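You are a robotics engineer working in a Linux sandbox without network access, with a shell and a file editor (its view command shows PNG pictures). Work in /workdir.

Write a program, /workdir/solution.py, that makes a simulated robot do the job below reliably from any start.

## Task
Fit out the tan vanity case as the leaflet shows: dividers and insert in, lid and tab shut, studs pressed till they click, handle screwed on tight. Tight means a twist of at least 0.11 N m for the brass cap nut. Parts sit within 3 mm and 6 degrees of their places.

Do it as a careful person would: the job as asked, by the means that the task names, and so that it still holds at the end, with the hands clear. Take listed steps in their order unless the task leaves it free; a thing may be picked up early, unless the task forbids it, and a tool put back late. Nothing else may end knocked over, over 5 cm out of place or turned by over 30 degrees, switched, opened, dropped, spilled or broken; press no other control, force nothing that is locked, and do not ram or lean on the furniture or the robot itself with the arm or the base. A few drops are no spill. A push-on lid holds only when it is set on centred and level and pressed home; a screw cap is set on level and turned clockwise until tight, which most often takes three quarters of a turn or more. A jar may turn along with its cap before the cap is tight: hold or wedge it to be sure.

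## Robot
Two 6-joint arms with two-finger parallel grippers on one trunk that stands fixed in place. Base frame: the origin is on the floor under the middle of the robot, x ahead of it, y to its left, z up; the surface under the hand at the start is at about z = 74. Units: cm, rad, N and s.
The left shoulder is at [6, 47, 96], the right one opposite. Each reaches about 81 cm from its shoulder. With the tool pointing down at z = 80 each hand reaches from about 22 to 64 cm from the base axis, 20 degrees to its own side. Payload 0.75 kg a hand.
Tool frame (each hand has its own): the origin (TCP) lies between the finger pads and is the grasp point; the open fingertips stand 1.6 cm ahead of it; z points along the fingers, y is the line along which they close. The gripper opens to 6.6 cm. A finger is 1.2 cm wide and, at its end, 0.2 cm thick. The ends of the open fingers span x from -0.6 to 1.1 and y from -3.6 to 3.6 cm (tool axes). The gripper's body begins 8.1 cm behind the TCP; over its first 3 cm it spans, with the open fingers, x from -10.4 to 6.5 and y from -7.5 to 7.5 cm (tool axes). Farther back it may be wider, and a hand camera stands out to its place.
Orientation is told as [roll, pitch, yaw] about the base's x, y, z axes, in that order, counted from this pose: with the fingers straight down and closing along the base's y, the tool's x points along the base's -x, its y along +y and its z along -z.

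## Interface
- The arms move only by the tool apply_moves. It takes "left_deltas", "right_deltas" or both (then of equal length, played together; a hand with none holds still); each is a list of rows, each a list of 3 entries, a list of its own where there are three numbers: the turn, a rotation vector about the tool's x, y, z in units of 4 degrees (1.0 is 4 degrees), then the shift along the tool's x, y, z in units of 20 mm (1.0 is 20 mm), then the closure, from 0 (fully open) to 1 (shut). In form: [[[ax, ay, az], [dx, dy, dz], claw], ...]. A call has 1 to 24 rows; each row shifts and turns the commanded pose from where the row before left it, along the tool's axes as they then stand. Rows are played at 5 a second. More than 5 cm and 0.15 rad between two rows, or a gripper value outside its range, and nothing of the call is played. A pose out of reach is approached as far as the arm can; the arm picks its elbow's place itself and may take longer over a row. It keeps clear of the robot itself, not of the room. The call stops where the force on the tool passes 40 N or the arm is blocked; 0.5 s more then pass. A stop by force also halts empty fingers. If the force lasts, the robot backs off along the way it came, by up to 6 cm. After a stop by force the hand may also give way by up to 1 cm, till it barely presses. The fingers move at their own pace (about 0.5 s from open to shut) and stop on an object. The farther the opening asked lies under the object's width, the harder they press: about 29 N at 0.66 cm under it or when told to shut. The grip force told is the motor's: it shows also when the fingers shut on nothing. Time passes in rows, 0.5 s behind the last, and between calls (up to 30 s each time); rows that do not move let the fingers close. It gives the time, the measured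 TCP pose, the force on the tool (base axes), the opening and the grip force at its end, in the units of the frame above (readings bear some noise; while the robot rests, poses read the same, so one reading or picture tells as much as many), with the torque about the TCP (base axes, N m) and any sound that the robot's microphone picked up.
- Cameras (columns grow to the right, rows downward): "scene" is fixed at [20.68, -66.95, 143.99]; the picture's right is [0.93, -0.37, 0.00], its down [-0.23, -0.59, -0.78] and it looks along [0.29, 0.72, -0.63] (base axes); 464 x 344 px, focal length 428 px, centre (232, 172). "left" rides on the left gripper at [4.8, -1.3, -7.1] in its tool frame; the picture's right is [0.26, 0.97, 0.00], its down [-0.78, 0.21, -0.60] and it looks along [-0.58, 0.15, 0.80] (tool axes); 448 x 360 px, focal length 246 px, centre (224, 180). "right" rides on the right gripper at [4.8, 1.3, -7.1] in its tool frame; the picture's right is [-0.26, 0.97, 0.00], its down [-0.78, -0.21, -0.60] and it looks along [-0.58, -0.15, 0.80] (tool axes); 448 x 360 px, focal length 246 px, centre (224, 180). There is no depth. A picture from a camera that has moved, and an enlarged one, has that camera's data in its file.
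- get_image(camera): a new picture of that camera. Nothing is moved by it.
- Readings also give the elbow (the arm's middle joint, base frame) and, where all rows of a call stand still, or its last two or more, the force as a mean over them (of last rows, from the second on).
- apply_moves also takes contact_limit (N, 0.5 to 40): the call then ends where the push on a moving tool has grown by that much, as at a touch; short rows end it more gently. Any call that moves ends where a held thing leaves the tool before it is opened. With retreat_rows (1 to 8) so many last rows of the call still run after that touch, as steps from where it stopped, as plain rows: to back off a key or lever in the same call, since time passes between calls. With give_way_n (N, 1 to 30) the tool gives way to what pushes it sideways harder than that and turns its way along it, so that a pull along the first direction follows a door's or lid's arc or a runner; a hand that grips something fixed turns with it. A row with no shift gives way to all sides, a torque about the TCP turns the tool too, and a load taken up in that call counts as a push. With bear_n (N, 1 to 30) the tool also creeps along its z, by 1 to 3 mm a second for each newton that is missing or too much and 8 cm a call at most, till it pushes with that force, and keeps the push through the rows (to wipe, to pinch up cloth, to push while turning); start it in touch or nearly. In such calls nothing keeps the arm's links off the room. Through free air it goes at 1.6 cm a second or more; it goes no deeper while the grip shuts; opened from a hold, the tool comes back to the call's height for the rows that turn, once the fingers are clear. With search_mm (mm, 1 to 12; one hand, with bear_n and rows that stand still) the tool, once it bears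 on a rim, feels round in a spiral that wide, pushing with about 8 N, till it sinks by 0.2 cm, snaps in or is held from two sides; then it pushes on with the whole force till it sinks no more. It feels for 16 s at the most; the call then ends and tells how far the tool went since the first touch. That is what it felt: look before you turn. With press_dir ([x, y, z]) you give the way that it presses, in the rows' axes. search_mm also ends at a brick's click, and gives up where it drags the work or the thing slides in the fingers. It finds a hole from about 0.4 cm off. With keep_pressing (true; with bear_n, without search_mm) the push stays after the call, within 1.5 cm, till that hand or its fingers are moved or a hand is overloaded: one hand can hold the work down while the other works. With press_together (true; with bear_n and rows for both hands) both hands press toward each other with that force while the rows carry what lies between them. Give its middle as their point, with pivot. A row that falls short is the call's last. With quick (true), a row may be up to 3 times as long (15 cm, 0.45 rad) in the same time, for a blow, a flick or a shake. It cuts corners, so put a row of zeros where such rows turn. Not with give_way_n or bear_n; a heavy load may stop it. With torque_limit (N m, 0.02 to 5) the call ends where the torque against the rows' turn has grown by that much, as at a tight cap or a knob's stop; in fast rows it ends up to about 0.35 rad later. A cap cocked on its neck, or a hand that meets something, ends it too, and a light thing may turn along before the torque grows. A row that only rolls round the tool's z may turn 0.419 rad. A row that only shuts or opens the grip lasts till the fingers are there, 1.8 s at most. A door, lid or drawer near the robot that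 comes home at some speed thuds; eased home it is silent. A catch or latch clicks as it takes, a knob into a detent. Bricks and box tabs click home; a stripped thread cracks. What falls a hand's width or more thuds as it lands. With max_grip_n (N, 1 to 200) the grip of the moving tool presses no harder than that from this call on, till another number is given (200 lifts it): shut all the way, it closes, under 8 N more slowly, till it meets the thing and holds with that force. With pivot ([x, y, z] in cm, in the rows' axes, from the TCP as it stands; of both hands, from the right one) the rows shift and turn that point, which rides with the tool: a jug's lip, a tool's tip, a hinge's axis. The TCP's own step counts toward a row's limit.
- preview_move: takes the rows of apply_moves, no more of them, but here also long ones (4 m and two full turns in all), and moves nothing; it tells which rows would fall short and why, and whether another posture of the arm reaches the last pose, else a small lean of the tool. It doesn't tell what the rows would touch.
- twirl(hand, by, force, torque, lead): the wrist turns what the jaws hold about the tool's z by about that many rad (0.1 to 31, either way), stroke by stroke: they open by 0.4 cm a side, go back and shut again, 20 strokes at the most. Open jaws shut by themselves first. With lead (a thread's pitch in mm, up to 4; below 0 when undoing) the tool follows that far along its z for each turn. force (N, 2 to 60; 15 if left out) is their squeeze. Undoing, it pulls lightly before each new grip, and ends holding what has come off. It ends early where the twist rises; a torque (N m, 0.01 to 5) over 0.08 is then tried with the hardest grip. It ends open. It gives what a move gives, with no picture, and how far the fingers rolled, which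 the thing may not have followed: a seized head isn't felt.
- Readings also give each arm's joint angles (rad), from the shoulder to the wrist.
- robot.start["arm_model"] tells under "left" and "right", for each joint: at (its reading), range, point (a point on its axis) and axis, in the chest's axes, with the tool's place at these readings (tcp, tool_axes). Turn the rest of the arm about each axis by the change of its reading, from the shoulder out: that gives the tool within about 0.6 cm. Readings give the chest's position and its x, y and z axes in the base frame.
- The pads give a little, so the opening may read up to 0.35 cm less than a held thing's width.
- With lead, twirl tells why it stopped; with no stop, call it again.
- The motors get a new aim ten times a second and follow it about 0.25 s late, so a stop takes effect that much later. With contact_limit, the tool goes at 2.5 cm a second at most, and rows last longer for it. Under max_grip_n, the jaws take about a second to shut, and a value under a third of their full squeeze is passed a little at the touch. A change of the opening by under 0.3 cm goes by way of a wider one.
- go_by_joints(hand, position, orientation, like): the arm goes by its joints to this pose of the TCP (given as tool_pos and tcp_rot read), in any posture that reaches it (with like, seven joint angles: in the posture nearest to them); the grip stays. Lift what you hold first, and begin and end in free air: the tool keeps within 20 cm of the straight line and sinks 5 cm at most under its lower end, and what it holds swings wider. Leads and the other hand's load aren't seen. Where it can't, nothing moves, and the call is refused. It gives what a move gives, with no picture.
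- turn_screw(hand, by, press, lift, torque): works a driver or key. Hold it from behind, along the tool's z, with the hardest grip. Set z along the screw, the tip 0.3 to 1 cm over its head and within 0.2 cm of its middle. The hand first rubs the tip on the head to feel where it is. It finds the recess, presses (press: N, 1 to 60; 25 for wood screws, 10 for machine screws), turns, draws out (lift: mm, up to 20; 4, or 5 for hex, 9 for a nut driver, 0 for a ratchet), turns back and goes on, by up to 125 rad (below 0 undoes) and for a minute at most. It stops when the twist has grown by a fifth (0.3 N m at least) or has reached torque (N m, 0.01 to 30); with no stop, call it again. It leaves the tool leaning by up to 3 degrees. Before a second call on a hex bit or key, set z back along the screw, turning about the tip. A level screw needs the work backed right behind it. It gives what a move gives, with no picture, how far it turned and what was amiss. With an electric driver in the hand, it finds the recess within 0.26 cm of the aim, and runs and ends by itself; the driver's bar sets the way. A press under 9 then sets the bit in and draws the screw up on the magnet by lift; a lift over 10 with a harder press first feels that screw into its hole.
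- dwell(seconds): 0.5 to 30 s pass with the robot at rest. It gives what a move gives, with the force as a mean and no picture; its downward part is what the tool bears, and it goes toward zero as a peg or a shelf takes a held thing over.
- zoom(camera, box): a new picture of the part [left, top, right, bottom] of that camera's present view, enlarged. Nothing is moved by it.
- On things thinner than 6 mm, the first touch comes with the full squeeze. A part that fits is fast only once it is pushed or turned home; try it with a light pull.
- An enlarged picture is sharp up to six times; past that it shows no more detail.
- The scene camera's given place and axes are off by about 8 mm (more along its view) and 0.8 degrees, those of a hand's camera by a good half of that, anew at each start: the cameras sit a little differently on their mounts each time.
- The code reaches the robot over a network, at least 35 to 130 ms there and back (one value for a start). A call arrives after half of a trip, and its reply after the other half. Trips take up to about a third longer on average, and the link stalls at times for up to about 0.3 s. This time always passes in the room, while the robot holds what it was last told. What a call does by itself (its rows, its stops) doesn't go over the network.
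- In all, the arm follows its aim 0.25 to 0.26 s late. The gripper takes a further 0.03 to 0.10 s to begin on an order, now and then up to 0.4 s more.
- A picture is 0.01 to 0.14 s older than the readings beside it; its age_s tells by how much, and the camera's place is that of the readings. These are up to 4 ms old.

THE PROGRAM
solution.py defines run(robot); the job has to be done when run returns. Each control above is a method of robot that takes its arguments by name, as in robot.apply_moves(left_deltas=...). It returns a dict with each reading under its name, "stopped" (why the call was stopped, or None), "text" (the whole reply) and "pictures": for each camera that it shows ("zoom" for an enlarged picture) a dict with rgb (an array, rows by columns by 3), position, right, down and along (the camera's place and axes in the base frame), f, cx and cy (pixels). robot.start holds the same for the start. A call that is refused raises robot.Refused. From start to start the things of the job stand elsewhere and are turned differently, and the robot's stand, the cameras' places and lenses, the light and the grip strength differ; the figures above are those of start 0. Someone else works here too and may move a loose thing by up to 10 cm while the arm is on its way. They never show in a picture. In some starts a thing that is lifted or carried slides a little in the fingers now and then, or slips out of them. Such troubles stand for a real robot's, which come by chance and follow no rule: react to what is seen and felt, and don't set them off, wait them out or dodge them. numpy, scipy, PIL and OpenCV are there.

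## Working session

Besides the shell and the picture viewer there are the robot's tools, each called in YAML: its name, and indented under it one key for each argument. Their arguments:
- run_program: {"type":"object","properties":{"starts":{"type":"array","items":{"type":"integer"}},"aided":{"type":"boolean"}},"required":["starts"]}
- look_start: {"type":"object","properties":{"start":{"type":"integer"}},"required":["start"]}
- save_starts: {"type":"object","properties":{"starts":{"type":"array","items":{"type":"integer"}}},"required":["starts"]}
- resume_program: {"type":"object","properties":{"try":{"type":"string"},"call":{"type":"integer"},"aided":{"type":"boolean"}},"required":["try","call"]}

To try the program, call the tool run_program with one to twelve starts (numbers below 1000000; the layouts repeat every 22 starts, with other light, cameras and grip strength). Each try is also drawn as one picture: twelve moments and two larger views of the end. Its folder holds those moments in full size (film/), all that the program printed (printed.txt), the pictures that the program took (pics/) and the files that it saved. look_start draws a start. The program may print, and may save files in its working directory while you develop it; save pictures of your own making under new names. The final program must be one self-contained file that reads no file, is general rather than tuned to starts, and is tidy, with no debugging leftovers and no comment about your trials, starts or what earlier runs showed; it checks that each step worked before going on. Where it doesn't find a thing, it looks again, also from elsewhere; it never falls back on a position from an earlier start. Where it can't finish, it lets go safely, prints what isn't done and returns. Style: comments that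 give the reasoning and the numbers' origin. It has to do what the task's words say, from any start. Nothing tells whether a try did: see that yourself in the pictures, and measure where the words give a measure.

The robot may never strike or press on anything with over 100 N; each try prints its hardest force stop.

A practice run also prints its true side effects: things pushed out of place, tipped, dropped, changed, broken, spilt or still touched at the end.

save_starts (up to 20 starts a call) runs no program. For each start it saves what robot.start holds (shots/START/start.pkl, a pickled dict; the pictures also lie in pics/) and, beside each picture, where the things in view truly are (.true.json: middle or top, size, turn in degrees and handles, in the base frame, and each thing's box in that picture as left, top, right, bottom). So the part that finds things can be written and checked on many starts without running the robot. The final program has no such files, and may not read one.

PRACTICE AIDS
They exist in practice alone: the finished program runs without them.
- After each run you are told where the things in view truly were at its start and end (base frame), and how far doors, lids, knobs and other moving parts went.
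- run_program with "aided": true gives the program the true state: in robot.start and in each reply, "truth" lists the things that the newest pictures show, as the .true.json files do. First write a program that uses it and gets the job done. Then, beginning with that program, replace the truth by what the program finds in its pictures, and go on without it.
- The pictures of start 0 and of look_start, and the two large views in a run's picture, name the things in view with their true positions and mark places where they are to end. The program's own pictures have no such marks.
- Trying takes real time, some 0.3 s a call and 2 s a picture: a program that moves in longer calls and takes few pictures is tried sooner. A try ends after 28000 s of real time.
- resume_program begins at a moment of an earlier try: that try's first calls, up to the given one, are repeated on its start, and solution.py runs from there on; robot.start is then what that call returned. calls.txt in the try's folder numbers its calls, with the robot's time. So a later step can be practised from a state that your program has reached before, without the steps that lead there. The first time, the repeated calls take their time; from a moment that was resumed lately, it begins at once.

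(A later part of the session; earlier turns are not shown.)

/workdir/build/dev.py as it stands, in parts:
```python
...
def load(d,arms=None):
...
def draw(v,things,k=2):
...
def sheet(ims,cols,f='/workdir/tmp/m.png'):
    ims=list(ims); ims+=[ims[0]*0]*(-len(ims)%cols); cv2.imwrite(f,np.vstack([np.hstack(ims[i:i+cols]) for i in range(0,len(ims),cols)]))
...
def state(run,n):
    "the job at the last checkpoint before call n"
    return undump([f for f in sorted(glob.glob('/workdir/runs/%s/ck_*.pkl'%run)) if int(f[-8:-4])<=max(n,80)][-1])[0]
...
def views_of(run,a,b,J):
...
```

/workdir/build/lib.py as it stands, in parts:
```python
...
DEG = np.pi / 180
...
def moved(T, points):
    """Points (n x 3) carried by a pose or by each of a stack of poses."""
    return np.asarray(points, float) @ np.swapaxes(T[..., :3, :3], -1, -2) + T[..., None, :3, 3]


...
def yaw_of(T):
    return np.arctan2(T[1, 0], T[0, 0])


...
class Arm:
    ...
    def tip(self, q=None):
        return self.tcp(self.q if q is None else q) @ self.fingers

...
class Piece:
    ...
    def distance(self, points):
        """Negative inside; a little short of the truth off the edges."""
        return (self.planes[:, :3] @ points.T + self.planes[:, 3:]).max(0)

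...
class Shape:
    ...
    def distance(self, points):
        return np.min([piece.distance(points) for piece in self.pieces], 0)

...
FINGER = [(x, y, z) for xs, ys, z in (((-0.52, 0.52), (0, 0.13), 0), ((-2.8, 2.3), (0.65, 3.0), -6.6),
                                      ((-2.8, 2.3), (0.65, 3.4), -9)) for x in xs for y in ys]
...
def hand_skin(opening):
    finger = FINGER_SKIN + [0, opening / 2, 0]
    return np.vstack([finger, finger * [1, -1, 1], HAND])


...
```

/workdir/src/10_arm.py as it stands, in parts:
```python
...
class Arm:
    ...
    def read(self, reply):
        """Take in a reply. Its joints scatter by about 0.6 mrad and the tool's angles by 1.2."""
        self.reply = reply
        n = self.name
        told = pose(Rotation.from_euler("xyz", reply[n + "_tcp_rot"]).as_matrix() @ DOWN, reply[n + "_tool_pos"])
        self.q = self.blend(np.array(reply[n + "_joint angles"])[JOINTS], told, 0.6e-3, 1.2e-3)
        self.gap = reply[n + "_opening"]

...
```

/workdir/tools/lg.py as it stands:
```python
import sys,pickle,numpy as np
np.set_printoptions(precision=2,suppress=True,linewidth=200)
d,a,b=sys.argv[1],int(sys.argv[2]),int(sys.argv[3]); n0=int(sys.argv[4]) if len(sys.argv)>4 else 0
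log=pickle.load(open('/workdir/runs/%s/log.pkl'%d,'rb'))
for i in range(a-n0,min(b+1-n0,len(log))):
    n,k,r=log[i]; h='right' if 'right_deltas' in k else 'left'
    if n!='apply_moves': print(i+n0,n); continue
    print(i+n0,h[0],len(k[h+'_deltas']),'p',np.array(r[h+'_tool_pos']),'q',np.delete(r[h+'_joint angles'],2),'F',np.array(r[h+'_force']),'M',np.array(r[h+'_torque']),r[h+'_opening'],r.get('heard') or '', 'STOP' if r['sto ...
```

```bash
cd /workdir; tools/dr 050 9 10 12 14 16 | grep -v "grip 4\| t[01] (true" | cut -c1-120
```

```text
-- 9
#139 ===== drop [(10.7), (-6.4), 11.4, 101]
#158 !!  thud
#163 ===== drop [(5.5), (-5.3), 13.6, 119]
#176 confirm 0.87 Sh[40.7 25.79 74.25] y-77.2 t90 (true [40.5 25.4 74.2] y-78.0 t90)
#176 draw 7.08 [-0 -10 0] 10.00
#199 confirm 0.89 Sh[41.79 16.51 74.27] y-75.4 t90 (true [41.6 16.1 74.2] y-76.0 t90)
#199 raise 0.96 2 3
#209 grip 1.39
drop: the fingers shut to 1.39 cm, not on the short divider
#221 confirm 0.88 Sh[42.17 16.7 74.25] y-64.4 t90 (true [41.9 16.3 74.2] y-65.0 t90)
#221 raise 2.14 2 9
#290 ===== drop [(1.9), (-1.2), 14.6, 81]
#304 confirm 0.42 Sh[48.08 29.9 78.35] y-114.7 t64 (true [48.1 29.4 78.2] y65.0 t64)
#304 raise 7.67 3 5
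#315 grip 1.07
drop: the fingers shut to 1.07 cm, not on the short divider
#342 confirm 0.02 Sh[48.17 30.04 78.26] y-114.2 t63 (true [51.7 27 78.2] y30.0 t63)
drop: no loose short divider was found
drop: no loose short divider was found
#577 confirm 0.57 Sh[51.74 27.63 78.27] y-149.4 t63 (true [51.7 27 78.2] y30.0 t63)
#577 raise 9.20 3 1
#579 missed 0.98 [-0.13 -17.91 0.59 14.15 9.55 8.97]
#583 !! stopped in row 5 (left hand): the force on the tool passed its limit at 40 N (the readings are from after the st
drop: the left arm was stopped: stopped in row 5 (left hand): the force on the tool passed its limit at 40 N (the readin
#583 end
-- 10
#123 ===== drop [(12.1), (-4.4), 11.0, 36]
#146 ===== drop [(-6.3), (-4.6), 12.6, -25]
#160 confirm 0.62 Lo[42.02 48.28 77.64] y123.1 t12 (true [41.5 48.8 77.6] y124.0 t13)
#171 !! stopped in row 1 (left hand): the force on the tool passed its limit at 40 N (the readings are from after the st
drop: the left arm was stopped: stopped in row 1 (left hand): the force on the tool passed its limit at 40 N (the readin
#183 confirm 0.05 Lo[42.04 48.32 77.67] y121.3 t9 (true [42.5 48.2 74.2] y153.0 t90)
#198 confirm 0.81 Lo[43.1 47.67 74.25] y-27.8 t91 (true [42.5 48.2 74.2] y153.0 t90)
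#198 raise 1.89 2 15
#209 grip 0.00
drop: the fingers shut to 0.00 cm, not on the long divider
#220 confirm 0.71 Lo[43.26 48.47 74.26] y-20.6 t95 (true [42.7 49.1 74.2] y160.0 t90)
#220 raise 4.36 2 15
#230 grip 3.65
#231 !! stopped in row 3 (left hand): the held thing left the tool; the commanded pose is now the measured one 
drop: the left arm was stopped: stopped in row 3 (left hand): the held thing left the tool; the commanded pose is now th
#249 confirm 0.79 Lo[43.4 49.75 74.14] y167.4 t89 (true [42.8 50.3 74.2] y168.0 t90)
#249 draw 7.79 [1.53 -3.7 0] 20.00
#271 confirm 0.83 Lo[45.36 47.1 74.3] y-12.4 t91 (true [44.8 47.7 74.2] y168.0 t90)
#271 raise 2.89 2 13
#334 ===== drop [(1.1), (-1.8), 14.2, -1]
#363 ===== last
#378 confirm 0.22 Lo[36.63 36.86 80.48] y-97.8 t40 (true [37.4 37.4 80.2] y83.0 t26)
fit: no loose long divider was found
#534 confirm 0.48 Lo[37.72 36.89 80.15] y-97.7 t26 (true [37.4 37.4 80.2] y83.0 t26)
#562 end
-- 12
#125 ===== drop [(-7.5), (-9.1), 14.7, -34]
#148 ===== drop [(-5.9), (-5.0), 11.7, -19]
#161 confirm 0.85 Lo[59.92 44.73 74.23] y145.6 t91 (true [59.7 44.3 74.2] y-35.0 t90)
#161 raise 1.19 2 9
#173 missed 0.76 [9.2 -0.97 18.57 -21.2 -9.11 5.91]
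#235 ===== drop [(1.0), (-1.8), 10.6, 8]
#264 ===== last
#277 confirm 0.62 Lo[50 27.75 75.99] y22.6 t53 (true [49.7 27.4 75.9] y22.0 t54)
#277 draw 34.09 [-2 0 0] 10.00
#299 confirm 0.66 Lo[50.16 27.67 75.91] y22.2 t56 (true [49.8 27.3 75.9] y22.0 t56)
#299 draw 9.94 [7.07 7.07 0] 10.00
#324 confirm 0.09 Lo[51.96 34.01 82] y-170.3 t34 (true [56.5 32.4 75.9] y22.0 t56)
#402 confirm 0.09 Lo[56.5 33.13 78.2] y-158.8 t58 (true [56.4 32.1 76] y23.0 t56)
fit: no loose long divider was found
#429 grip 0.47
#433 down [0.1 -0.23 0.13] [-0.8, 0.2, 1.4]
#519 confirm 0.45 Lo[50.35 27.6 74.99] y23.2 t90 (true [50 27.5 75.9] y23.0 t54)
#519 draw 9.49 [5.36 12.93 0] 10.00
#546 confirm 0.35 Lo[55.6 38.3 75.87] y21.2 t54 (true [55.4 37.8 75.9] y21.0 t54)
Traceback (most recent call last):
  File "/workdir/frozen/133106/harness.py", line 52, in main
    try: body(L)
         ~~~~^^^
  File "/workdir/frozen/133106/harness.py", line 76, in body
    if post: post(J,L)
             ~~~~^^^^^
  File "/workdir/frozen/133106/harness.py", line 98, in post
    lib.checkpoint(J,'last'); J.attempt('fit',partial(J.fit_inside,kind),4)
                              ~~~~~~~~~^^^^^^^^^^^^^^^^^^^^^^^^^^^^^^^^^^^^
  File "/workdir/frozen/133106/lib.py", line 2537, in attempt
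    step(again=number > 0)
    ~~~~^^^^^^^^^^^^^^^^^^
  File "/workdir/frozen/133106/lib.py", line 2375, in fit_inside
    self.lower_inside(kind)
    ~~~~~~~~~~~~~~~~~^^^^^^
  File "/workdir/frozen/133106/lib.py", line 2340, in lower_inside
    self.fetch(kind, seats, 45 * DEG)
    ~~~~~~~~~~^^^^^^^^^^^^^^^^^^^^^^^
  File "/workdir/frozen/133106/lib.py", line 1873, in fetch
    self.raise_divider(part)
    ~~~~~~~~~~~~~~~~~~^^^^^^
  File "/workdir/frozen/133106/lib.py", line 1826, in raise_divider
    cost = self.edge_costs(part, part.T[None])[0]
           ~~~~~~~~~~~~~~~^^^^^^^^^^^^^^^^^^^^
  File "/workdir/frozen/133106/lib.py", line 1788, in edge_costs
    G = FACES[:, None] @ EDGE_GRIPS[part.shape]
                         ~~~~~~~~~~^^^^^^^^^^^^
KeyError: <lib.Shape object at 0x7f7c66ec7490>

#546 end
-- 14
#228 ===== drop [(9.9), (-7.3), 11.8, 22]
#247 ===== drop [(6.7), (-4.2), 13.2, 3]
#262 confirm 0.70 Lo[24.18 26.19 74.6] y38.3 t93 (true [25 26.1 74.5] y38.0 t93)
#262 raise 0.43 2 0
#344 ===== drop [(1.5), (-1.6), 13.6, -1]
#357 confirm 0.82 Lo[29.1 19.88 74.25] y-1.6 t91 (true [29.9 19.8 74.2] y178.0 t90)
#357 draw 2.53 [0 2 0] 0.00
#378 confirm 0.86 Lo[29.45 21.2 74.36] y-1.7 t91 (true [30.2 21.1 74.2] y178.0 t90)
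#378 raise 2.64 1 15
#442 ===== last
#454 confirm 0.57 Lo[32.62 11.72 80.31] y0.7 t27 (true [33.3 11.6 80.2] y-180.0 t26)
fit: the long divider is not where it was
#473 confirm 0.38 Lo[30.5 11.47 81.38] y-179.3 t27 (true [33.3 11.6 80.2] y-180.0 t26)
#504 sits [0.33 0.28 0.19 0.01 0.02 0.03] [0.8 -0.32 -3.25] 2.36 Lo[32.89 10.07 76.48] y-178.4 t2 (true [33.9 11.4 77] y
#504 way 7 0.06
#515 pushed [0.29 -0.32 -0.86]
#521 sits [0.21 0.22] [0.91 -2.38 -5.2] 6.97 Lo[32.91 10.25 76.25] y-178.7 t7 (true [33.9 11.4 77] y-173.0 t90)
fit: the long divider is not in its place
#538 confirm 0.50 Lo[33.14 11.44 77.08] y-172.4 t90 (true [33.9 11.4 77] y-173.0 t90)
#538 raise 3.81 1 10
#548 grip 0.00
fit: the fingers shut to 0.00 cm, not on the long divider
#559 confirm 0.66 Lo[33.34 12.29 77.06] y-173.6 t88 (true [34 12.2 76.9] y-174.0 t90)
#559 raise 3.87 1 10
fit: the left hand met something
#561 end
-- 16
#133 ===== drop [(2.5), (-10.8), 12.2, -45]
#155 ===== drop [(-3.0), (-6.6), 13.1, -33]
#169 confirm 0.66 Lo[40.54 29.51 76.23] y169.9 t46 (true [40.5 29.7 76.2] y-10.0 t134)
#169 draw 19.13 [-1.41 1.41 0] 0.00
#190 confirm 0.68 Lo[40.51 29.46 76.28] y170.1 t45 (true [40.5 29.6 76.2] y-10.0 t134)
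#190 draw 19.11 [-1.41 1.41 0] 0.00
#210 confirm 0.68 Lo[40.33 29.4 76.25] y-9.3 t45 (true [40.3 29.5 76.2] y-9.0 t134)
#210 draw 18.80 [-1.41 1.41 0] 0.00
#230 confirm 0.69 Lo[40.3 29.37 76.24] y-9.1 t45 (true [40.3 29.5 76.2] y-9.0 t134)
#230 draw 18.79 [-1.41 1.41 0] 0.00
drop: the long divider can't be taken as it must be held
#254 confirm 0.69 Lo[40.33 29.28 76.2] y170.9 t45 (true [40.3 29.4 76.2] y-9.0 t134)
#254 draw 13.80 [-9.9 -9.9 0] 0.00
#282 confirm 0.70 Lo[35.48 22.33 76.42] y27.6 t29 (true [35.4 22.5 76.4] y28.0 t151)
drop: the left hand met something
#313 confirm 0.58 Lo[35.44 22.38 76.24] y24.8 t41 (true [35.4 22.5 76.2] y25.0 t139)
#313 draw 11.94 [-1.41 -1.41 0] 10.00
#333 confirm 0.59 Lo[34.87 20.62 76.12] y-155.3 t45 (true [34.9 20.8 76] y25.0 t134)
#333 raise 7.40 0 14
#405 ===== drop [(2.0), (-1.2), 14.3, -9]
#418 confirm 0.76 Lo[37.01 29.69 75.64] y130.3 t90 (true [37 29.8 75.5] y-50.0 t90)
#418 raise 0.24 1 10
#477 ===== last
#490 confirm 0.42 Lo[44.07 13.32 76.98] y-176.9 t86 (true [44 13.6 76.9] y-177.0 t90)
#490 draw 13.13 [-3.7 1.53 0] 10.00
#512 confirm 0.40 Lo[41.68 14.41 76.88] y4.3 t93 (true [41.6 14.6 76.9] y-176.0 t90)
#512 draw 6.74 [-7.07 7.07 0] 0.00
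#611 confirm 0.56 Lo[36.78 19.87 77.01] y0.4 t95 (true [36.8 20 77] y-180.0 t94)
#611 raise 0.95 3 9
#613 !! stopped in row 16 (left hand): the force on the tool passed its limit at 40 N (the readings are from after the s
fit: the left arm was stopped: stopped in row 16 (left hand): the force on the tool passed its limit at 40 N (the readin
#716 confirm 0.01 Lo[36.8 19.85 76.99] y5.8 t94 (true [37.8 16.6 77] y168.0 t94)
#728 confirm 0.53 Lo[37.82 16.42 76.96] y167.7 t93 (true [37.8 16.6 77] y168.0 t94)
#728 raise 3.91 2 7
#738 grip 0.54
fit: the fingers shut to 0.54 cm, not on the long divider
#841 confirm 0.05 Lo[37.76 16.36 76.89] y165.6 t92 (true [37.1 14.4 76.9] y169.0 t89)
#855 confirm 0.77 Lo[37.1 14.26 76.89] y168.9 t90 (true [37.1 14.4 76.9] y169.0 t89)
#855 raise 5.22 2 7
#860 !! stopped in row 4 (left hand): the force on the tool passed its limit at 58 N (the readings are from after the st
fit: the left arm was stopped: stopped in row 4 (left hand): the force on the tool passed its limit at 58 N (the reading
#868 confirm 0.74 Lo[37.51 13.71 76.86] y169.4 t91 (true [37.6 13.8 76.9] y169.0 t89)
#868 raise 4.30 2 16
#885 grip 0.00
fit: the fingers shut to 0.00 cm, not on the long divider
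#885 end
```

```bash
cd /workdir; python tools/lg.py 050_start10 165 171 | cut -c1-150; cd build; python - <<'E'
from dev import *
F=np.array(FINGER).reshape(3,4,3)
dense=np.vstack([np.linspace(F[0],F[1],40).reshape(-1,3),np.linspace(F[1],F[2],12).reshape(-1,3)])
ims=[]
for run,n in [('050_start10',170),('050_start10',208),('050_start10',229),('050_start9',314),('050_start9',583),('050_start14',547),('050_start14',560),('050_start16',613),('050_start16',860)]:
    J=state(run,n); log=pickle.load(open('/workdir/runs/%s/log.pkl'%run,'rb'))
    A=J.left; A.read(log[n][2]); T=A.tip()
    tr=next(t for x in log[n::-1] for t in (x[2].get('truth') or []) if t['name'].endswith('vanity case'))
    f=dense+[0,A.gap/2,0]; D=J.case.distance(moved(T,np.vstack([f,f*[1,-1,1]])))
    sk=hand_skin(A.gap); d=J.case.distance(moved(T,sk)); c=J.bench.distance(moved(T,sk[sk[:,2]<-2]),[])
    print(run,n,'gap',A.gap,'tip',T[:3,3].round(1),'dense %.2f sparse %.2f at %s clutter %.1f'%(D.min(),d.min(),sk[d.argmin()].round(1),c.min()),'case',J.case.T[:2,3].round(1),round(yaw_of(J.case.T)/DEG),tr['centre'][:2],tr['yaw'],log[n][2]['left_force'])
J=state('050_start10',170)
V=views_of('050_start10',158,164,J)+views_of('050_start10',196,203,J)
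sheet([draw(v,[],1) for v in V],3)
E
```

```text
165 l 4 p [42.04 49.86 82.08] q [ 0.15  0.37  2.   -0.53  0.95  2.58] F [3.5 1.8 8. ] M [-0.16  0.41  0.14] 2.12  
166 l 6 p [42.06 50.23 81.63] q [ 0.14  0.38  2.01 -0.54  0.92  2.59] F [ 0.3  6.5 29.9] M [-0.95  0.49  0.  ] 2.07  
167 l 5 p [42.03 50.28 81.58] q [ 0.14  0.38  2.02 -0.54  0.92  2.59] F [ 2.6  7.  30. ] M [-0.9   0.45 -0.07] 2.05  
168 l 5 p [41.92 50.37 81.48] q [ 0.13  0.38  2.02 -0.54  0.92  2.61] F [ 1.   8.2 24.2] M [-0.97  0.1  -0.05] 2.01  
169 l 5 p [41.77 50.35 81.35] q [ 0.13  0.38  2.02 -0.53  0.92  2.61] F [ 2.9  7.5 22.7] M [-0.92  0.14  0.03] 2.03  
170 l 4 p [41.76 50.35 81.34] q [ 0.13  0.38  2.02 -0.53  0.92  2.61] F [ 2.2  7.2 21.6] M [-1.01  0.04  0.06] 2.02  
171 l 1 p [41.39 49.78 80.85] q [ 0.15  0.39  2.02 -0.53  0.92  2.62] F [-1.6 -1.3  1.7] M [-0.23 -0.15  0.07] 0.28  STOP
050_start10 170 gap 2.02 tip [41.8 50.1 79.3] dense -0.15 sparse -0.03 at [ 1.4  2.6 -3.3] clutter 1.0 case [36.5 37.9] 85 [36.0, 38.2] 86.0 [2.2, 7.2, 21.6]
050_start10 208 gap 5.21 tip [49.  44.6 74.4] dense 1.91 sparse 1.08 at [ 6.1 -3.2 -8.7] clutter 1.4 case [36.5 37.9] 85 [35.5, 37.5] 86.0 [7.0, -0.1, 3.2]
050_start10 229 gap 5.2 tip [49.5 46.3 74.3] dense 2.84 sparse 0.78 at [ 6.1 -3.2 -8.7] clutter 0.6 case [36.5 37.9] 85 [35.5, 37.5] 86.0 [-7.6, -0.8, 13.4]
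050_start9 314 gap 5.19 tip [47.1 27.4 80.4] dense -0.24 sparse -0.20 at [-1.4  3.9 -2.7] clutter 3.0 case [51.9 30.5] -156 [53.6, 29.9] -157.0 [2.8, -3.2, -0.6]
050_start9 583 gap 5.28 tip [52.4 27.9 82.9] dense 1.27 sparse 1.27 at [ 0.5 -2.8  0. ] clutter 3.0 case [51.9 30.5] -156 [56.9, 24.5] 171.0 [5.4, -2.2, 1.5]
050_start14 547 gap 5.0 tip [34.3 11.2 78.1] dense -0.23 sparse -0.23 at [ 1.4  4.1 -3.3] clutter 3.0 case [33.1  9.9] -177 [33.8, 10.5] -176.0 [-9.0, 6.7, 18.5]
050_start14 560 gap 6.6 tip [34.6 12.3 81.8] dense 0.21 sparse 0.21 at [0.5 3.3 0. ] clutter 3.0 case [33.1  9.9] -177 [34.1, 10.2] -177.0 [-7.8, 8.8, 18.2]
050_start16 613 gap 6.59 tip [39.  19.9 82.4] dense 1.59 sparse 1.60 at [-0.5 -3.3  0. ] clutter 3.0 case [44.3 13.5] -178 [37.1, 18.3] -178.0 [1.0, -1.1, 6.8]
050_start16 860 gap 5.29 tip [31.5 14.7 82. ] dense 2.35 sparse 2.38 at [-0.7  3.  -0.6] clutter 3.0 case [44.3 13.5] -178 [37.4, 11.1] 170.0 [0.6, -1.4, 4.5]
```

View /workdir/tmp/m.png

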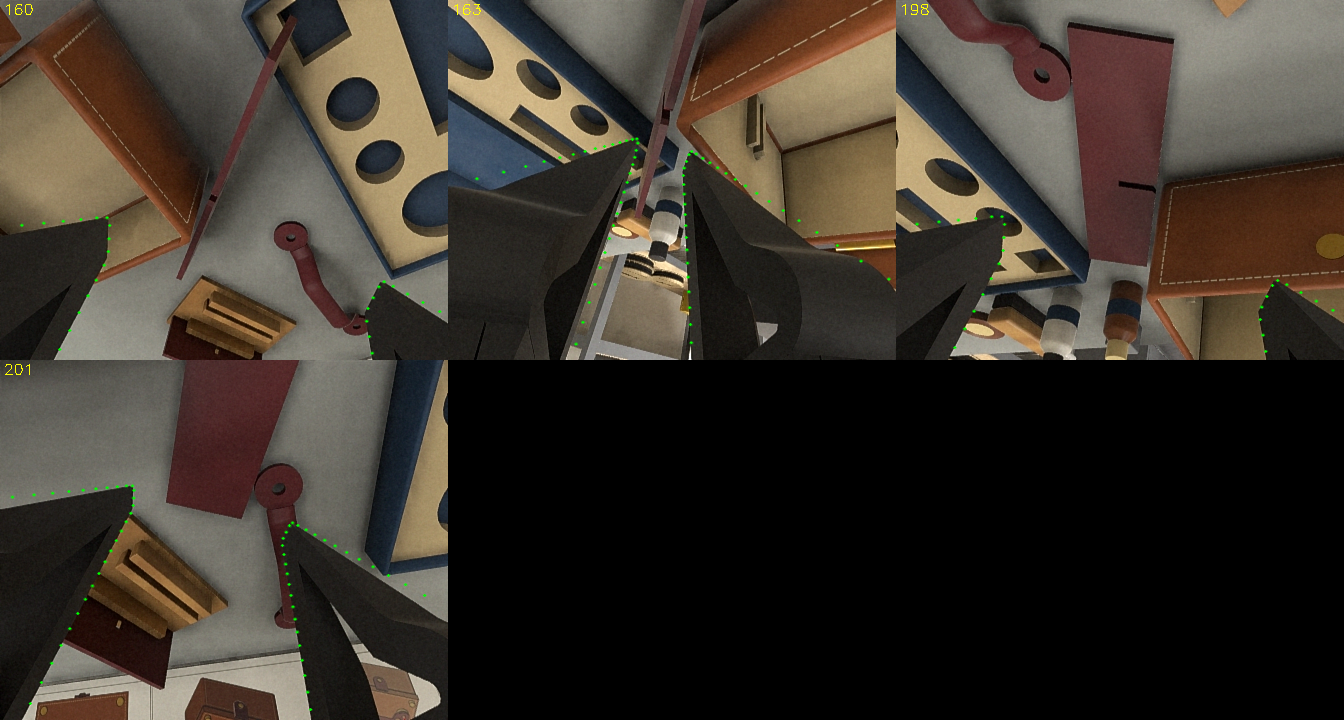

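```bash
cd /workdir; wc -l src/*; cat src/70_hands*
```

```text
    89 src/00_head.py
   287 src/10_arm.py
    58 src/20_view.py
   108 src/30_calib.py
   152 src/40_shapes.py
    74 src/45_kit.py
   134 src/50_fit.py
   166 src/55_find.py
   202 src/60_bench.py
   243 src/65_sight.py
   363 src/70_hands.py
   307 src/75_case.py
   367 src/80_job.py
  2550 total


# ---------------------------------------------------------------- taking hold and setting down

def pinches(places, headings, tilts, depth):
    """Fingertip poses in a part's frame that pinch it at places, with their tilts (degrees) about the line
    along which the fingers close. The tips go depth beyond the place; less when tilted, as a corner dips."""
    rows = list(itertools.product(places, headings, tilts))
    poses = [pose(rz(heading * DEG) @ ry(tilt * DEG) @ DOWN, place)
             @ shift(z=depth - 0.25 * abs(np.sin(tilt * DEG)) * (not 50 < abs(tilt) < 110))
             for place, heading, tilt in rows]
    return np.array(poses)


def askew(G, place, angles):
    """Grips turned about the x axis through a place, by each of the angles (degrees)."""
    return np.vstack([pose(rx(angle * DEG), place) @ shift(*np.negative(place)) @ G for angle in angles])


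ALL_ROUND = range(0, 360, 30)
SLANTS = (0, -10, 10, -20, 20, -30, 30, -40, 40)
ANY_SLANT = SLANTS + tuple(s * tilt for s in (-1, 1) for tilt in (45, 55, 65, 90, 115, 130, 140, 150, 170))
# For each part: its width between the fingers and the ways to pinch it. Dividers are held a little off
# their middle: the long one has its notch there, and the short one then shows its end to the camera.
GRIPS = {
    LONG: (0.4, pinches([(x, 0, 3.3) for x in (-1.2, 1.2)], (0, 180), SLANTS, 0.5)),
    SHORT: (0.4, np.vstack([pinches([(-s, 0, 3.3)], [90 - 90 * s], SLANTS, 0.5) for s in (-1, 1)])),
    INSERT: (1.32, pinches([(0, y, 1.9) for y in (0, -1.3, 1.3)], (90, 270), SLANTS + (-50, 50), 0.6)),
    # The handle's strap can also be pinched from the side or from below, where it is far off or fallen over.
    HANDLE: (1.52, np.vstack([pinches([(0, 0, 2.65)], (0, 180), SLANTS, 0.55),
                              askew(pinches([(0, 0, 2.7)], (0, 180), (0, -20, 20), 0.75), (0, 0, 2.7),
                                    np.outer((20, 35, 45, 55, 90), (1, -1)).ravel()),
                              pinches([(0, 0, 2.65)], (0, 180), (160, 180, 200), 0.15)])),
    STUD: (1.38, pinches([(0, 0, 1.1)], ALL_ROUND, ANY_SLANT, 0.25)),
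    COLLAR: (2.8, pinches([(0, 0, 0.42)], ALL_ROUND, SLANTS + (-48, 48), 0.25)),
    # A nut that is to be spun must sit on the last joint's axis, which misses the fingertips' middle.
    NUT: (1.76, np.vstack([pinches([(0, 0, 0.7)], ALL_ROUND, [0], 0.35) @ shift(0.28),
                           pinches([(0, 0, 0.7)], ALL_ROUND, ANY_SLANT[1:], 0.45)])),
}
# A divider that lies flat can only be pinched by its long edges. FACES are frames at its middle, with x toward either
# end and z out of either face. In them the left hand leaves the +x end free, and leans away from it if at all. The
# right hand takes that end, with the frame at MEETING: between the arms, and over all that stands on the table.
FACES = pose(rz(np.array([0, 0, 180, 180]) * DEG) @ rx(np.array([90, -90] * 2) * DEG), (0, 0, 2.2))
MEETING = pose(rz(-90 * DEG) @ ry(-32 * DEG), (28, 0, ALOFT + 2))
EDGE_GRIPS = {kind: np.vstack([pinches([(-x, 0, 0) for x in places], [90 + 90 * s], [0, 15 * s, 30 * s], 0.13)
                               for s in (-1, 1)]) for kind, places in ((LONG, (1.2, 3.5, 6.5)), (SHORT, (1.2, 3.5)))}
# Trials for a held part: how far it has sunk and swung, the spreads of both, and a handicap.
HOLD_TRIALS = [(0, 0, 0.08, 0.02, 0), (0, 0, 0.15, 0.02, 0.025), (0, 0, 0.4, 0.03, 0.07), (0, 0, 0.4, 0.2, 0.1),
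               (0.7, 0, 0.4, 0.1, 0.09), (0.2, -0.6, 0.3, 0.2, 0.13), (0.2, 0.6, 0.3, 0.2, 0.13)]
# The leans at which a tipped part may be let go, and their costs. The others right themselves from a good
# lean; a stud on its pin does not. Beyond 114 degrees a stud rolls onto its head.
LEANS = {STUD: {0: 0, 90: 9, 105: 10, 165: 45}, NUT: {0: 0, 12: 0.5, 22: 1.5, 90: 9}, COLLAR: {0: 0, 20: 1},
         HANDLE: {0: 0, 35: 1, -35: 1, 135: 30, -135: 30}, INSERT: {0: 0, 25: 1, -25: 1}}
HOVER = 3.5                           # how far the fingertips stand back before they close in, and after


def likenesses(kind):
    """The turns that leave a part as it is."""
    return pose(rz(np.array(ALL_ROUND if kind in BRASSES else [0, 180]) * DEG))


def resting(kind, lean):
    """The pose of a part that touches the ground under it, tipped by so many degrees. Under a handle that hangs
    by its strap, there must be room for a finger."""
    R = (ry if kind in BRASSES else rx)(lean * DEG)
    return pose(R, ((kind is HANDLE and abs(lean) > 90) - (kind.corners @ R[2]).min()) * UP)


def from_above(T, kind):
    """Whether the fingers point well down. On a small part, both tips must also be at about the same height."""
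    return (T[..., 2, 2] < -0.52) & ((abs(T[..., 2, 1]) < 0.3) | (kind not in BRASSES))


def drawn_back(T):
    """Where the fingertips go after letting go at T. A finger that lay under the part must get well clear of it."""
    return T @ pose(p=-(HOVER + 4 * abs(T[..., 2, 1:2])) * UP)


def turned_to(T, way):
    """The pose of a round part, turned about its axis till its y points as nearly as can be a given way."""
    x, y, _ = way @ T[:3, :3]
    return T @ pose(rz(np.arctan2(-x, y)))


class Handler(Watcher):
    """Picks parts up, carries them and sets them down."""

    def visit(self, arm, T, opening, things, rise):
        """The effort of having the fingertips at each pose T, of coming in along the fingers and of rising."""
        cost = self.bench.effort(arm, T, opening, things)
        for aside in (T @ shift(z=-HOVER), shift(z=rise) @ T):
            able = np.isfinite(cost)
            cost[able] += self.bench.effort(arm, aside[able], opening, things) / 2 if able.any() else 0
        return cost

    def grips(self, arm, part, things):
        """The ways to take hold of a part as it lies, the best first: costs, poses in its frame, and openings."""
        kind = kind_of(part)
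        # A collar is the same either way up. So is a divider but for its notch, and it can't fall right over.
        if kind in (COLLAR, LONG, SHORT) and part.T[2, 2] < -0.3 * (kind is not COLLAR):
            part.T = part.T @ pose(rx(np.pi), 2 * kind.middle)
        if kind in BRASSES and 0.2 < tilt_of(part.T) < 2.9:
            part.T = turned_to(part.T, np.cross(UP, part.T[:3, 2]))
        width, G = GRIPS[kind]
        if kind in BRASSES and abs(part.T[2, 2]) > 0.98:              # each look brings other headings into play
            G = pose(rz(0.2 * max(part.troubles - 1, 0))) @ G
        if kind in (STUD, NUT) and abs(part.T[2, 2]) < 0.4:           # on its side, it can also be pinched askew
            G = askew(G, kind.pieces[0].middle, (0, 25, -25, 48, -48))
        G = G[from_above(part.T @ G, kind)]
        rise = 3.0 if kind in STOOD else 2.0
        wide, narrow = [self.visit(arm, part.T @ G, width + room, things, rise) for room in (1.8, 0.7)]
        cost = np.minimum(wide, narrow + 0.7) + (tilt_of(part.T @ G @ pose(DOWN)) / 0.6) ** 2 + 6 * abs(G[:, 2, 1])
        for T in self.failed_grips:
            cost += 8 * (norm(gap_between(T, part.T @ G) * [1, 1, 1, 3, 3, 3]) < 2) if len(G) else 0
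        best = np.argsort(cost)[:np.isfinite(cost).sum()]
        return cost[best], G[best], width + np.where(wide < narrow + 0.7, 1.8, 0.7)[best]

    def plan(self, arm, part, targets, extra=0.0, things=None, most_tilt=np.pi):
        """The easiest way for an arm to bring a part to one of the target poses, each with an extra
        cost: its cost, the grip, the opening and the target."""
        cost, G, openings = self.grips(arm, part, self.bench.others(part))
        # A round part may arrive spun any way. Counted from the side that the hand comes from, many grips are alike.
        spins = pose(rz(-np.arctan2(G[:, 1, 2], G[:, 0, 2] + 1e-6) * (part.shape in BRASSES)))
        keep = np.unique((spins @ G).round(3) + 0.0, return_index=True, axis=0)[1]
        keep = keep[tilt_of(G[keep] @ pose(DOWN)) < most_tilt]
        if not len(keep) or not len(targets):
            return np.inf, None, None, None
        T = targets @ (spins @ G)[keep, None]
        rough = cost[keep, None] + np.where(from_above(T, part.shape), (tilt_of(T @ pose(DOWN)) / 0.4) ** 2, np.inf) + extra
        pairs = np.unravel_index(np.argsort(rough + strain(arm.solve(T)), axis=None)[:400], rough.shape)
        total = rough[pairs] + self.visit(arm, T[pairs], GRIPS[kind_of(part)][0] + 0.8,
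                                          self.bench.others(part) + (things or []), 2.5)
        total += 8 * np.isinf(strain(arm.solve(drawn_back(T[pairs]))))
        grip, target = keep[pairs[0][total.argmin()]], pairs[1][total.argmin()]
        return total.min(), G[grip], openings[grip], targets[target] @ spins[grip]

    def pick(self, arm, part, G, opening, width):
        """Take hold of a part. The last picture shows whether it is still where it was."""
        waiting = part.T @ G @ shift(z=-HOVER)
        gaps = np.minimum(opening + np.array([2.5, 1.2, 0]), WIDEST)  # wide fingers hide less, if there is room for them
        costs = [self.bench.effort(arm, waiting[None], gap + 0.6, self.bench.others(part))[0] - gap for gap in gaps]
        self.use(arm).opening = gaps[np.argmin(costs) if np.isfinite(costs[-1]) else -1]
        self.bench.go(arm, waiting)
        before, view = part.T, snap(arm, (part.T @ G)[:3, 3], 5 * part.shape.radius + 2)
        quality = fit(part, [view], self.bench.things, [0.15, 0.15, 0.05, 0.01, 0.01, 0.01], 0.4)
        note("hover", round(quality, 2), gap_between(before, part.T) * [10, 10, 10, 57, 57, 57], part)
        if quality < max(0.25, part.quality / 2) or norm((part.T - before)[:3, 3]) > 0.45:
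            if part is not self.case:
                self.missed[kind_of(part)] = part.middle
            raise Setback("the %s is not where it was" % NAMES[kind_of(part)])
        arm.grip(opening)
        self.seize(arm, part, G, width)

    def seize(self, arm, part, G, width):
        """Come in along the open fingers, and shut them on a part of that width."""
        arm.glide(part.T @ G @ shift(z=-0.5), 0.8)
        arm.settle(part.T @ G, 0.07, 5)
        gap = arm.grip(0)
        note("grip", gap)
        skew = abs(G[2, 1])           # the pads give by up to 0.35 cm, and a part pinched askew may turn
        if not max(width - 0.4 - 1.1 * skew, 0.12) < gap < width + 0.2 + 0.6 * skew:
            self.failed_grips.append(part.T @ G)
            raise Setback("the fingers shut to %.2f cm, not on the %s" % (gap, NAMES[kind_of(part)]))
        if part.shape in STOOD.values():
            self.bench.things.append(Thing(SEAT, part.T))
        # The closing fingers centre the part and square it to their faces.
        x, _, z, _, pitch, _ = gap_between(np.eye(4), inv(arm.tip()) @ part.T @ G)
        arm.load, arm.hold, part.shape = part, pose(ry(pitch), [x, 0, z]) @ inv(G), kind_of(part)

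    def lift(self, arm, part, G, opening, width=None):
        self.pick(arm, part, G, opening, width or GRIPS[kind_of(part)][0])
        arm.glide(shift(z=3.0 if part.shape in STOOD else 2.0) @ arm.tip())

    def check_hold(self, arm, view):
        """Measure how the part sits in the fingers. It can slide along their faces and turn between them.
        The farther a trial strays from what was believed, the better it must fit the picture."""
        part, tip = arm.load, view.camera @ inv(arm.mount) @ arm.fingers
        start = turned_to(tip @ arm.hold, tip[:3, 1]) if part.shape in BRASSES else tip @ arm.hold
        across, results = abs(tip[:3, 1] @ start[:3, :3]) > 0.7, [(0.2, start)]
        for sunk, swung, slide, swing, handicap in HOLD_TRIALS:
            part.T = tip @ pose(ry(swung), sunk * UP) @ inv(tip) @ start
            spread = np.r_[np.where(across, 0.04, slide), np.where(across, swing, 0.012)]
            if part.shape is INSERT:  # its roll looks the same all along, so the picture can't tell a shift that way
                spread[1] = 0.03
            quality = fit(part, [view], self.bench.things, spread, 0.25 + slide)
            if part.shape in BRASSES:                   # a dome fits well at any lean that hides the rest of the part
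                quality -= min(0.6 * tilt_of(inv(start) @ part.T), 0.12)
            results.append((quality - handicap, part.T))
        _, part.T = max(results, key=lambda result: result[0])
        note("hold", np.array([r[0] for r in results[1:]]), gap_between(inv(tip) @ start, inv(tip) @ part.T)[[0, 2, 4]] * [10, 10, 57], part)
        arm.hold = inv(tip) @ part.T

    def let_go(self, arm):
        """Open a little and draw back along the fingers. A finger that lies under the part lets it down by steps."""
        if arm.load:
            arm.load.T, arm.load = arm.tip() @ arm.hold, None
        arm.press(0, 2)               # so that a push that is left doesn't make the hand jump
        under = abs(arm.tip()[2, 1])
        for opening in np.linspace(arm.gap, arm.gap + 1 + 3 * under, 2 + int(5 * under))[1:]:
            arm.grip(min(opening, WIDEST))
        way = between(drawn_back(arm.tip()), arm.tip())
        arm.glide(way[np.isfinite(strain(arm.solve(way))).argmax()], 0.7)

    def room_for(self, part, T, things=()):
        """How much room the points on a part would have at each of the poses T, also for a hand above them."""
        skin, things = moved(T, kind_of(part).skin), self.bench.others(part) + list(things)
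        gaps = [thing.distance(skin + up * UP, 6.0) + up / 6 for up in (0, 12) for thing in things]
        return np.min([self.bench.bareness(skin)] + gaps, 0).clip(max=6)

    def free_places(self, part, things=()):
        """For each arm, poses in which it might leave a part on the bare table for the left hand, and their costs.
        Besides the best there are some poorer ones, for a hand that must come in aslant."""
        places = np.mgrid[20:60:2.0, -14:52:2.0, TABLE:TABLE + 1].reshape(3, -1).T
        T = pose(rz(np.arange(0, 1 if part.shape in BRASSES else 180, 30) * DEG), places[:, None]).reshape(-1, 4, 4)
        cost = 2 * strain(self.left.solve(pose(DOWN, T[:, :3, 3] + UP))) + 0.03 * norm(T[:, :3, 3] - part.middle)
        room = self.room_for(part, T, things).min(1)
        cost += np.where(room > 1, 0.15 * (6 - room) ** 2, np.inf)
        choices, ranks = {}, np.unique(np.geomspace(1, len(T) / 5, 40).astype(int)) - 1
        for arm in self.arms:
            reach = np.maximum(norm((T[:, :3, 3] - arm.shoulder)[:, :2]) - 53, 0)
            best = np.argsort(cost + (reach / 5) ** 2)[ranks]
            choices[arm] = T[best], cost[best]
        return choices

    def relay(self, part, things=()):
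        """Move a loose part to where the left hand can take it well, clear also of the further things. The hand
        can lean by 45 degrees either way, so a part on its side is stood up, and one on its head is laid down.
        Where there is no room for that, it is only moved."""
        kind, things = kind_of(part), list(things)
        plans, leans = [], LEANS[kind] if kind in LEANS and tilt_of(part.T) > 0.3 else {0: 0}
        for arm, (places, costs) in self.free_places(part, things).items():
            targets, extras = [], []
            for lean, price in leans.items():
                T = (places[:, None] @ likenesses(kind)).reshape(-1, 4, 4)
                targets.append(T @ resting(kind, lean))
                extras.append(np.repeat(costs, len(T) // len(places)) + price)
                if lean > 45 and kind in BRASSES:       # there must be room for the slanting grip that comes next
                    rest, G = resting(kind, 90 * round(lean / 90)), GRIPS[kind][1]
                    G = G[from_above(rest @ G, kind) & (abs(tilt_of(rest) - tilt_of(G @ pose(DOWN)) - 45 * DEG) < 0.1)]
                    extras[-1] += self.visit(self.left, T[:, None] @ rest @ G[:4], 3.0,
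                                             self.bench.others(part) + things, 2.0).min(1)
            plans.append((arm, *self.plan(arm, part, np.vstack(targets), np.concatenate(extras), things)))
        arm, cost, G, opening, target = min(plans, key=lambda plan: plan[1])
        if np.isinf(cost):
            raise Setback("neither hand can take the %s" % NAMES[kind])
        note("relay", arm.name, cost, target[:3, 3], tilt_of(target) / DEG, tilt_of(G @ pose(DOWN)) / DEG)
        self.lift(arm, part, G, opening)
        self.set_down(arm, target)
        part.troubles = 0

    def set_down(self, arm, target):
        self.bench.go(arm, shift(z=2.5) @ target @ inv(arm.hold))
        self.check_hold(arm, snap(arm, arm.tip()[:3, 3], 5 * arm.load.shape.radius))
        if arm.load.shape in BRASSES:
            target = turned_to(target, (arm.tip() @ arm.hold)[:3, 1])
        T = target @ inv(arm.hold)
        arm.glide(shift(z=0.5) @ T)
        arm.dip(T, 0.1)
        self.let_go(arm)

    def put_aside(self, arm):
        """Leave what a hand holds on the bare table: upright if it can, or else as it hangs from plumb fingers."""
        part, R = arm.load, DOWN @ arm.hold[:3, :3]
        places, costs = self.free_places(part)[arm]
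        hanging = pose(R, -np.r_[R[:2] @ part.shape.middle, (part.shape.corners @ R[2]).min()])
        T = (places[:, None] @ likenesses(part.shape))[:, :, None] @ [np.eye(4), hanging]
        cost = self.visit(arm, T @ inv(arm.hold), arm.gap + 1, self.bench.others(part), 2.5)
        cost += costs[:, None, None] + [0, 25]
        if np.isinf(cost.min()):
            raise Setback("there is no place to put the %s down" % NAMES[part.shape])
        self.set_down(self.use(arm), T.reshape(-1, 4, 4)[cost.argmin()])

    def edge_costs(self, part, T):
        """For a fallen divider at each of the poses T, the cost of each edge grip on each of its faces."""
        G = FACES[:, None] @ EDGE_GRIPS[part.shape]
        hands = T[:, None, None] @ G
        able, cost = from_above(hands, part.shape), np.full(hands.shape[:3], np.inf)
        cost[able] = self.visit(self.left, hands[able], 5.2, self.bench.others(part), 3.0)
        return cost + (tilt_of(hands @ pose(DOWN)) / 0.4) ** 2 + 0.15 * abs(G[..., 0, 3])

    def draw_clear(self, part):
        """Press on a fallen divider with shut fingertips, and slide it to where it can be taken. One that leans
        steeply is pulled over by its upper edge, and falls flat."""
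        arm, steep = self.use(self.left), abs(part.T[2, 1]) < 0.64
        ways = pose(p=np.vstack([ring(length, 0, sides=16)[1:] for length in (2, 4, 7, 10, 14)]))
        room = self.room_for(part, np.linspace(np.eye(4), ways, 9) @ part.T)
        blocked = (room.min(2) < min(room[0].min(), 0.25) - 0.1).mean(0)
        price = np.minimum(self.edge_costs(part, ways @ part.T).min((1, 2)), 15) + 0.2 * ((6 - room[-1]) ** 2).mean(1)
        price += norm(ways[:, :3, 3]) * (0.3 + 10 * blocked)
        ways, price = ways[np.argsort(price)[:16]], np.sort(price)[:16]
        spot = [0, 0, 4.4] if steep else [0, np.sign(part.T[2, 1]) * 0.2, 2.2]
        T = pinches(moved(part.T, np.add(spot, [(1, 0, 0), (-1, 0, 0)])), ALL_ROUND, SLANTS, -0.2)[:, None]
        cost = sum(self.visit(arm, hands, 0, self.bench.others(part), 2.0) for hands in (T, ways @ T))
        cost += price + tilt_of(T @ pose(DOWN))
        if np.isinf(cost.min()):
            raise Setback("the left hand can't get at the %s" % NAMES[part.shape])
        hand, way = np.unravel_index(cost.argmin(), cost.shape)
        T, way, arm.opening = T[hand, 0], ways[way], 0
        note("draw", cost.min(), way[:3, 3], tilt_of(T @ pose(DOWN)) / DEG)
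        self.bench.go(arm, T @ shift(z=-HOVER))
        self.lose(part, part.middle + way[:3, 3])
        arm.glide(T, 0.8)
        arm.glide(shift(z=-0.5) @ T, 0.3)
        for stop in between(arm.tip(), way @ arm.tip(), 3.6)[1:]:
            arm.press(4, 2)
            arm.glide(shift(z=-0.3) @ stop)             # the joints' jerks would else lift the fingertips off
        arm.press(0, 2)
        arm.glide(arm.tip() @ shift(z=-HOVER), 0.8)

    def raise_divider(self, part):
        """Stand a fallen divider on its edge again, or else draw it clear of what hems it in."""
        left, right, kind = self.left, self.right, part.shape
        cost = self.edge_costs(part, part.T[None])[0]
        if np.isinf(cost.min()):
            return self.draw_clear(part)
        face, grip = np.unravel_index(cost.argmin(), cost.shape)
        note("raise", cost.min(), face, grip)
        self.lift(left, part, FACES[face] @ EDGE_GRIPS[kind][grip], 5.2, 4.4)
        self.bench.go(left, MEETING @ inv(FACES[face]) @ inv(left.hold))
        part.T = left.tip() @ left.hold
        end = FACES[face] @ pose(ry(-90 * DEG) @ rz(-90 * DEG), [kind.corners[:, 0].max() - 1.8, 0, 0])
        right.opening = 3.0
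        right.follow(right.solve(part.T @ end @ [shift(z=-10), shift(z=-HOVER)]))
        self.seize(right, part, end, 0.4)
        self.let_go(left)
        self.take_back(part)
        self.put_aside(left)

    def take_back(self, part):
        """The right hand turns a divider's upper edge to the left hand, which takes it by its faces."""
        left, right, kind = self.left, self.right, part.shape
        upright, G = MEETING @ shift(z=-2.2), pinches([(-1.1, 0, 3.3)], [0], [0], 0.5)[0]
        left.opening = WIDEST
        left.follow(left.solve(upright @ G @ shift(z=-6))[None])
        # From where it waits, the left hand sees the divider's face, and so to which side the notch opens.
        views, hiding = [snap(left)], fingers_at(right.tip(), right.gap)
        trials = [Thing(kind, MEETING @ inv(face)) for face in FACES[:2]]
        scores = [fit(trial, views, hiding, [0.3, 0.1, 0.3, 0.01, 0.08, 0.01], 0.8) for trial in trials]
        note("face", np.array(scores), trials[np.argmax(scores)])
        if max(scores) < SEEN:
            raise Setback("the %s doesn't show in the right hand" % NAMES[kind])
        right.hold = inv(right.tip()) @ trials[np.argmax(scores)].T
        right.glide(upright @ inv(right.hold), 3.0)
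        part.T = right.tip() @ right.hold
        left.grip(3.0)
        self.seize(left, part, G, 0.4)
        self.let_go(right)
        right.glide(right.tip() @ shift(z=-7), 2.0)

    def fetch(self, kind, seats, most_tilt=np.pi):
        """Get a part into the left hand, held so that it can be brought to one of the poses in the case."""
        for patience in (5, 9, 16, 30):                 # an awkward grip is put up with if relaying didn't help
            part = self.locate(kind)
            cost, G, opening, _ = self.plan(self.left, part, self.case.T @ seats, most_tilt=most_tilt)
            note("fetch", cost, G is not None and tilt_of(G @ pose(DOWN)) / DEG)
            patience += 12 * (kind not in BRASSES) + 10 * (kind in STOOD)     # there is little room in the case
            if cost < patience and abs(G[2, 1]) < 0.1:
                return self.lift(self.left, part, G, opening)
            if kind in STOOD and tilt_of(part.T) > 0.1:
                self.raise_divider(part)
            else:
                self.relay(part)
        raise Setback("the %s can't be taken as it must be held" % NAMES[kind])
```

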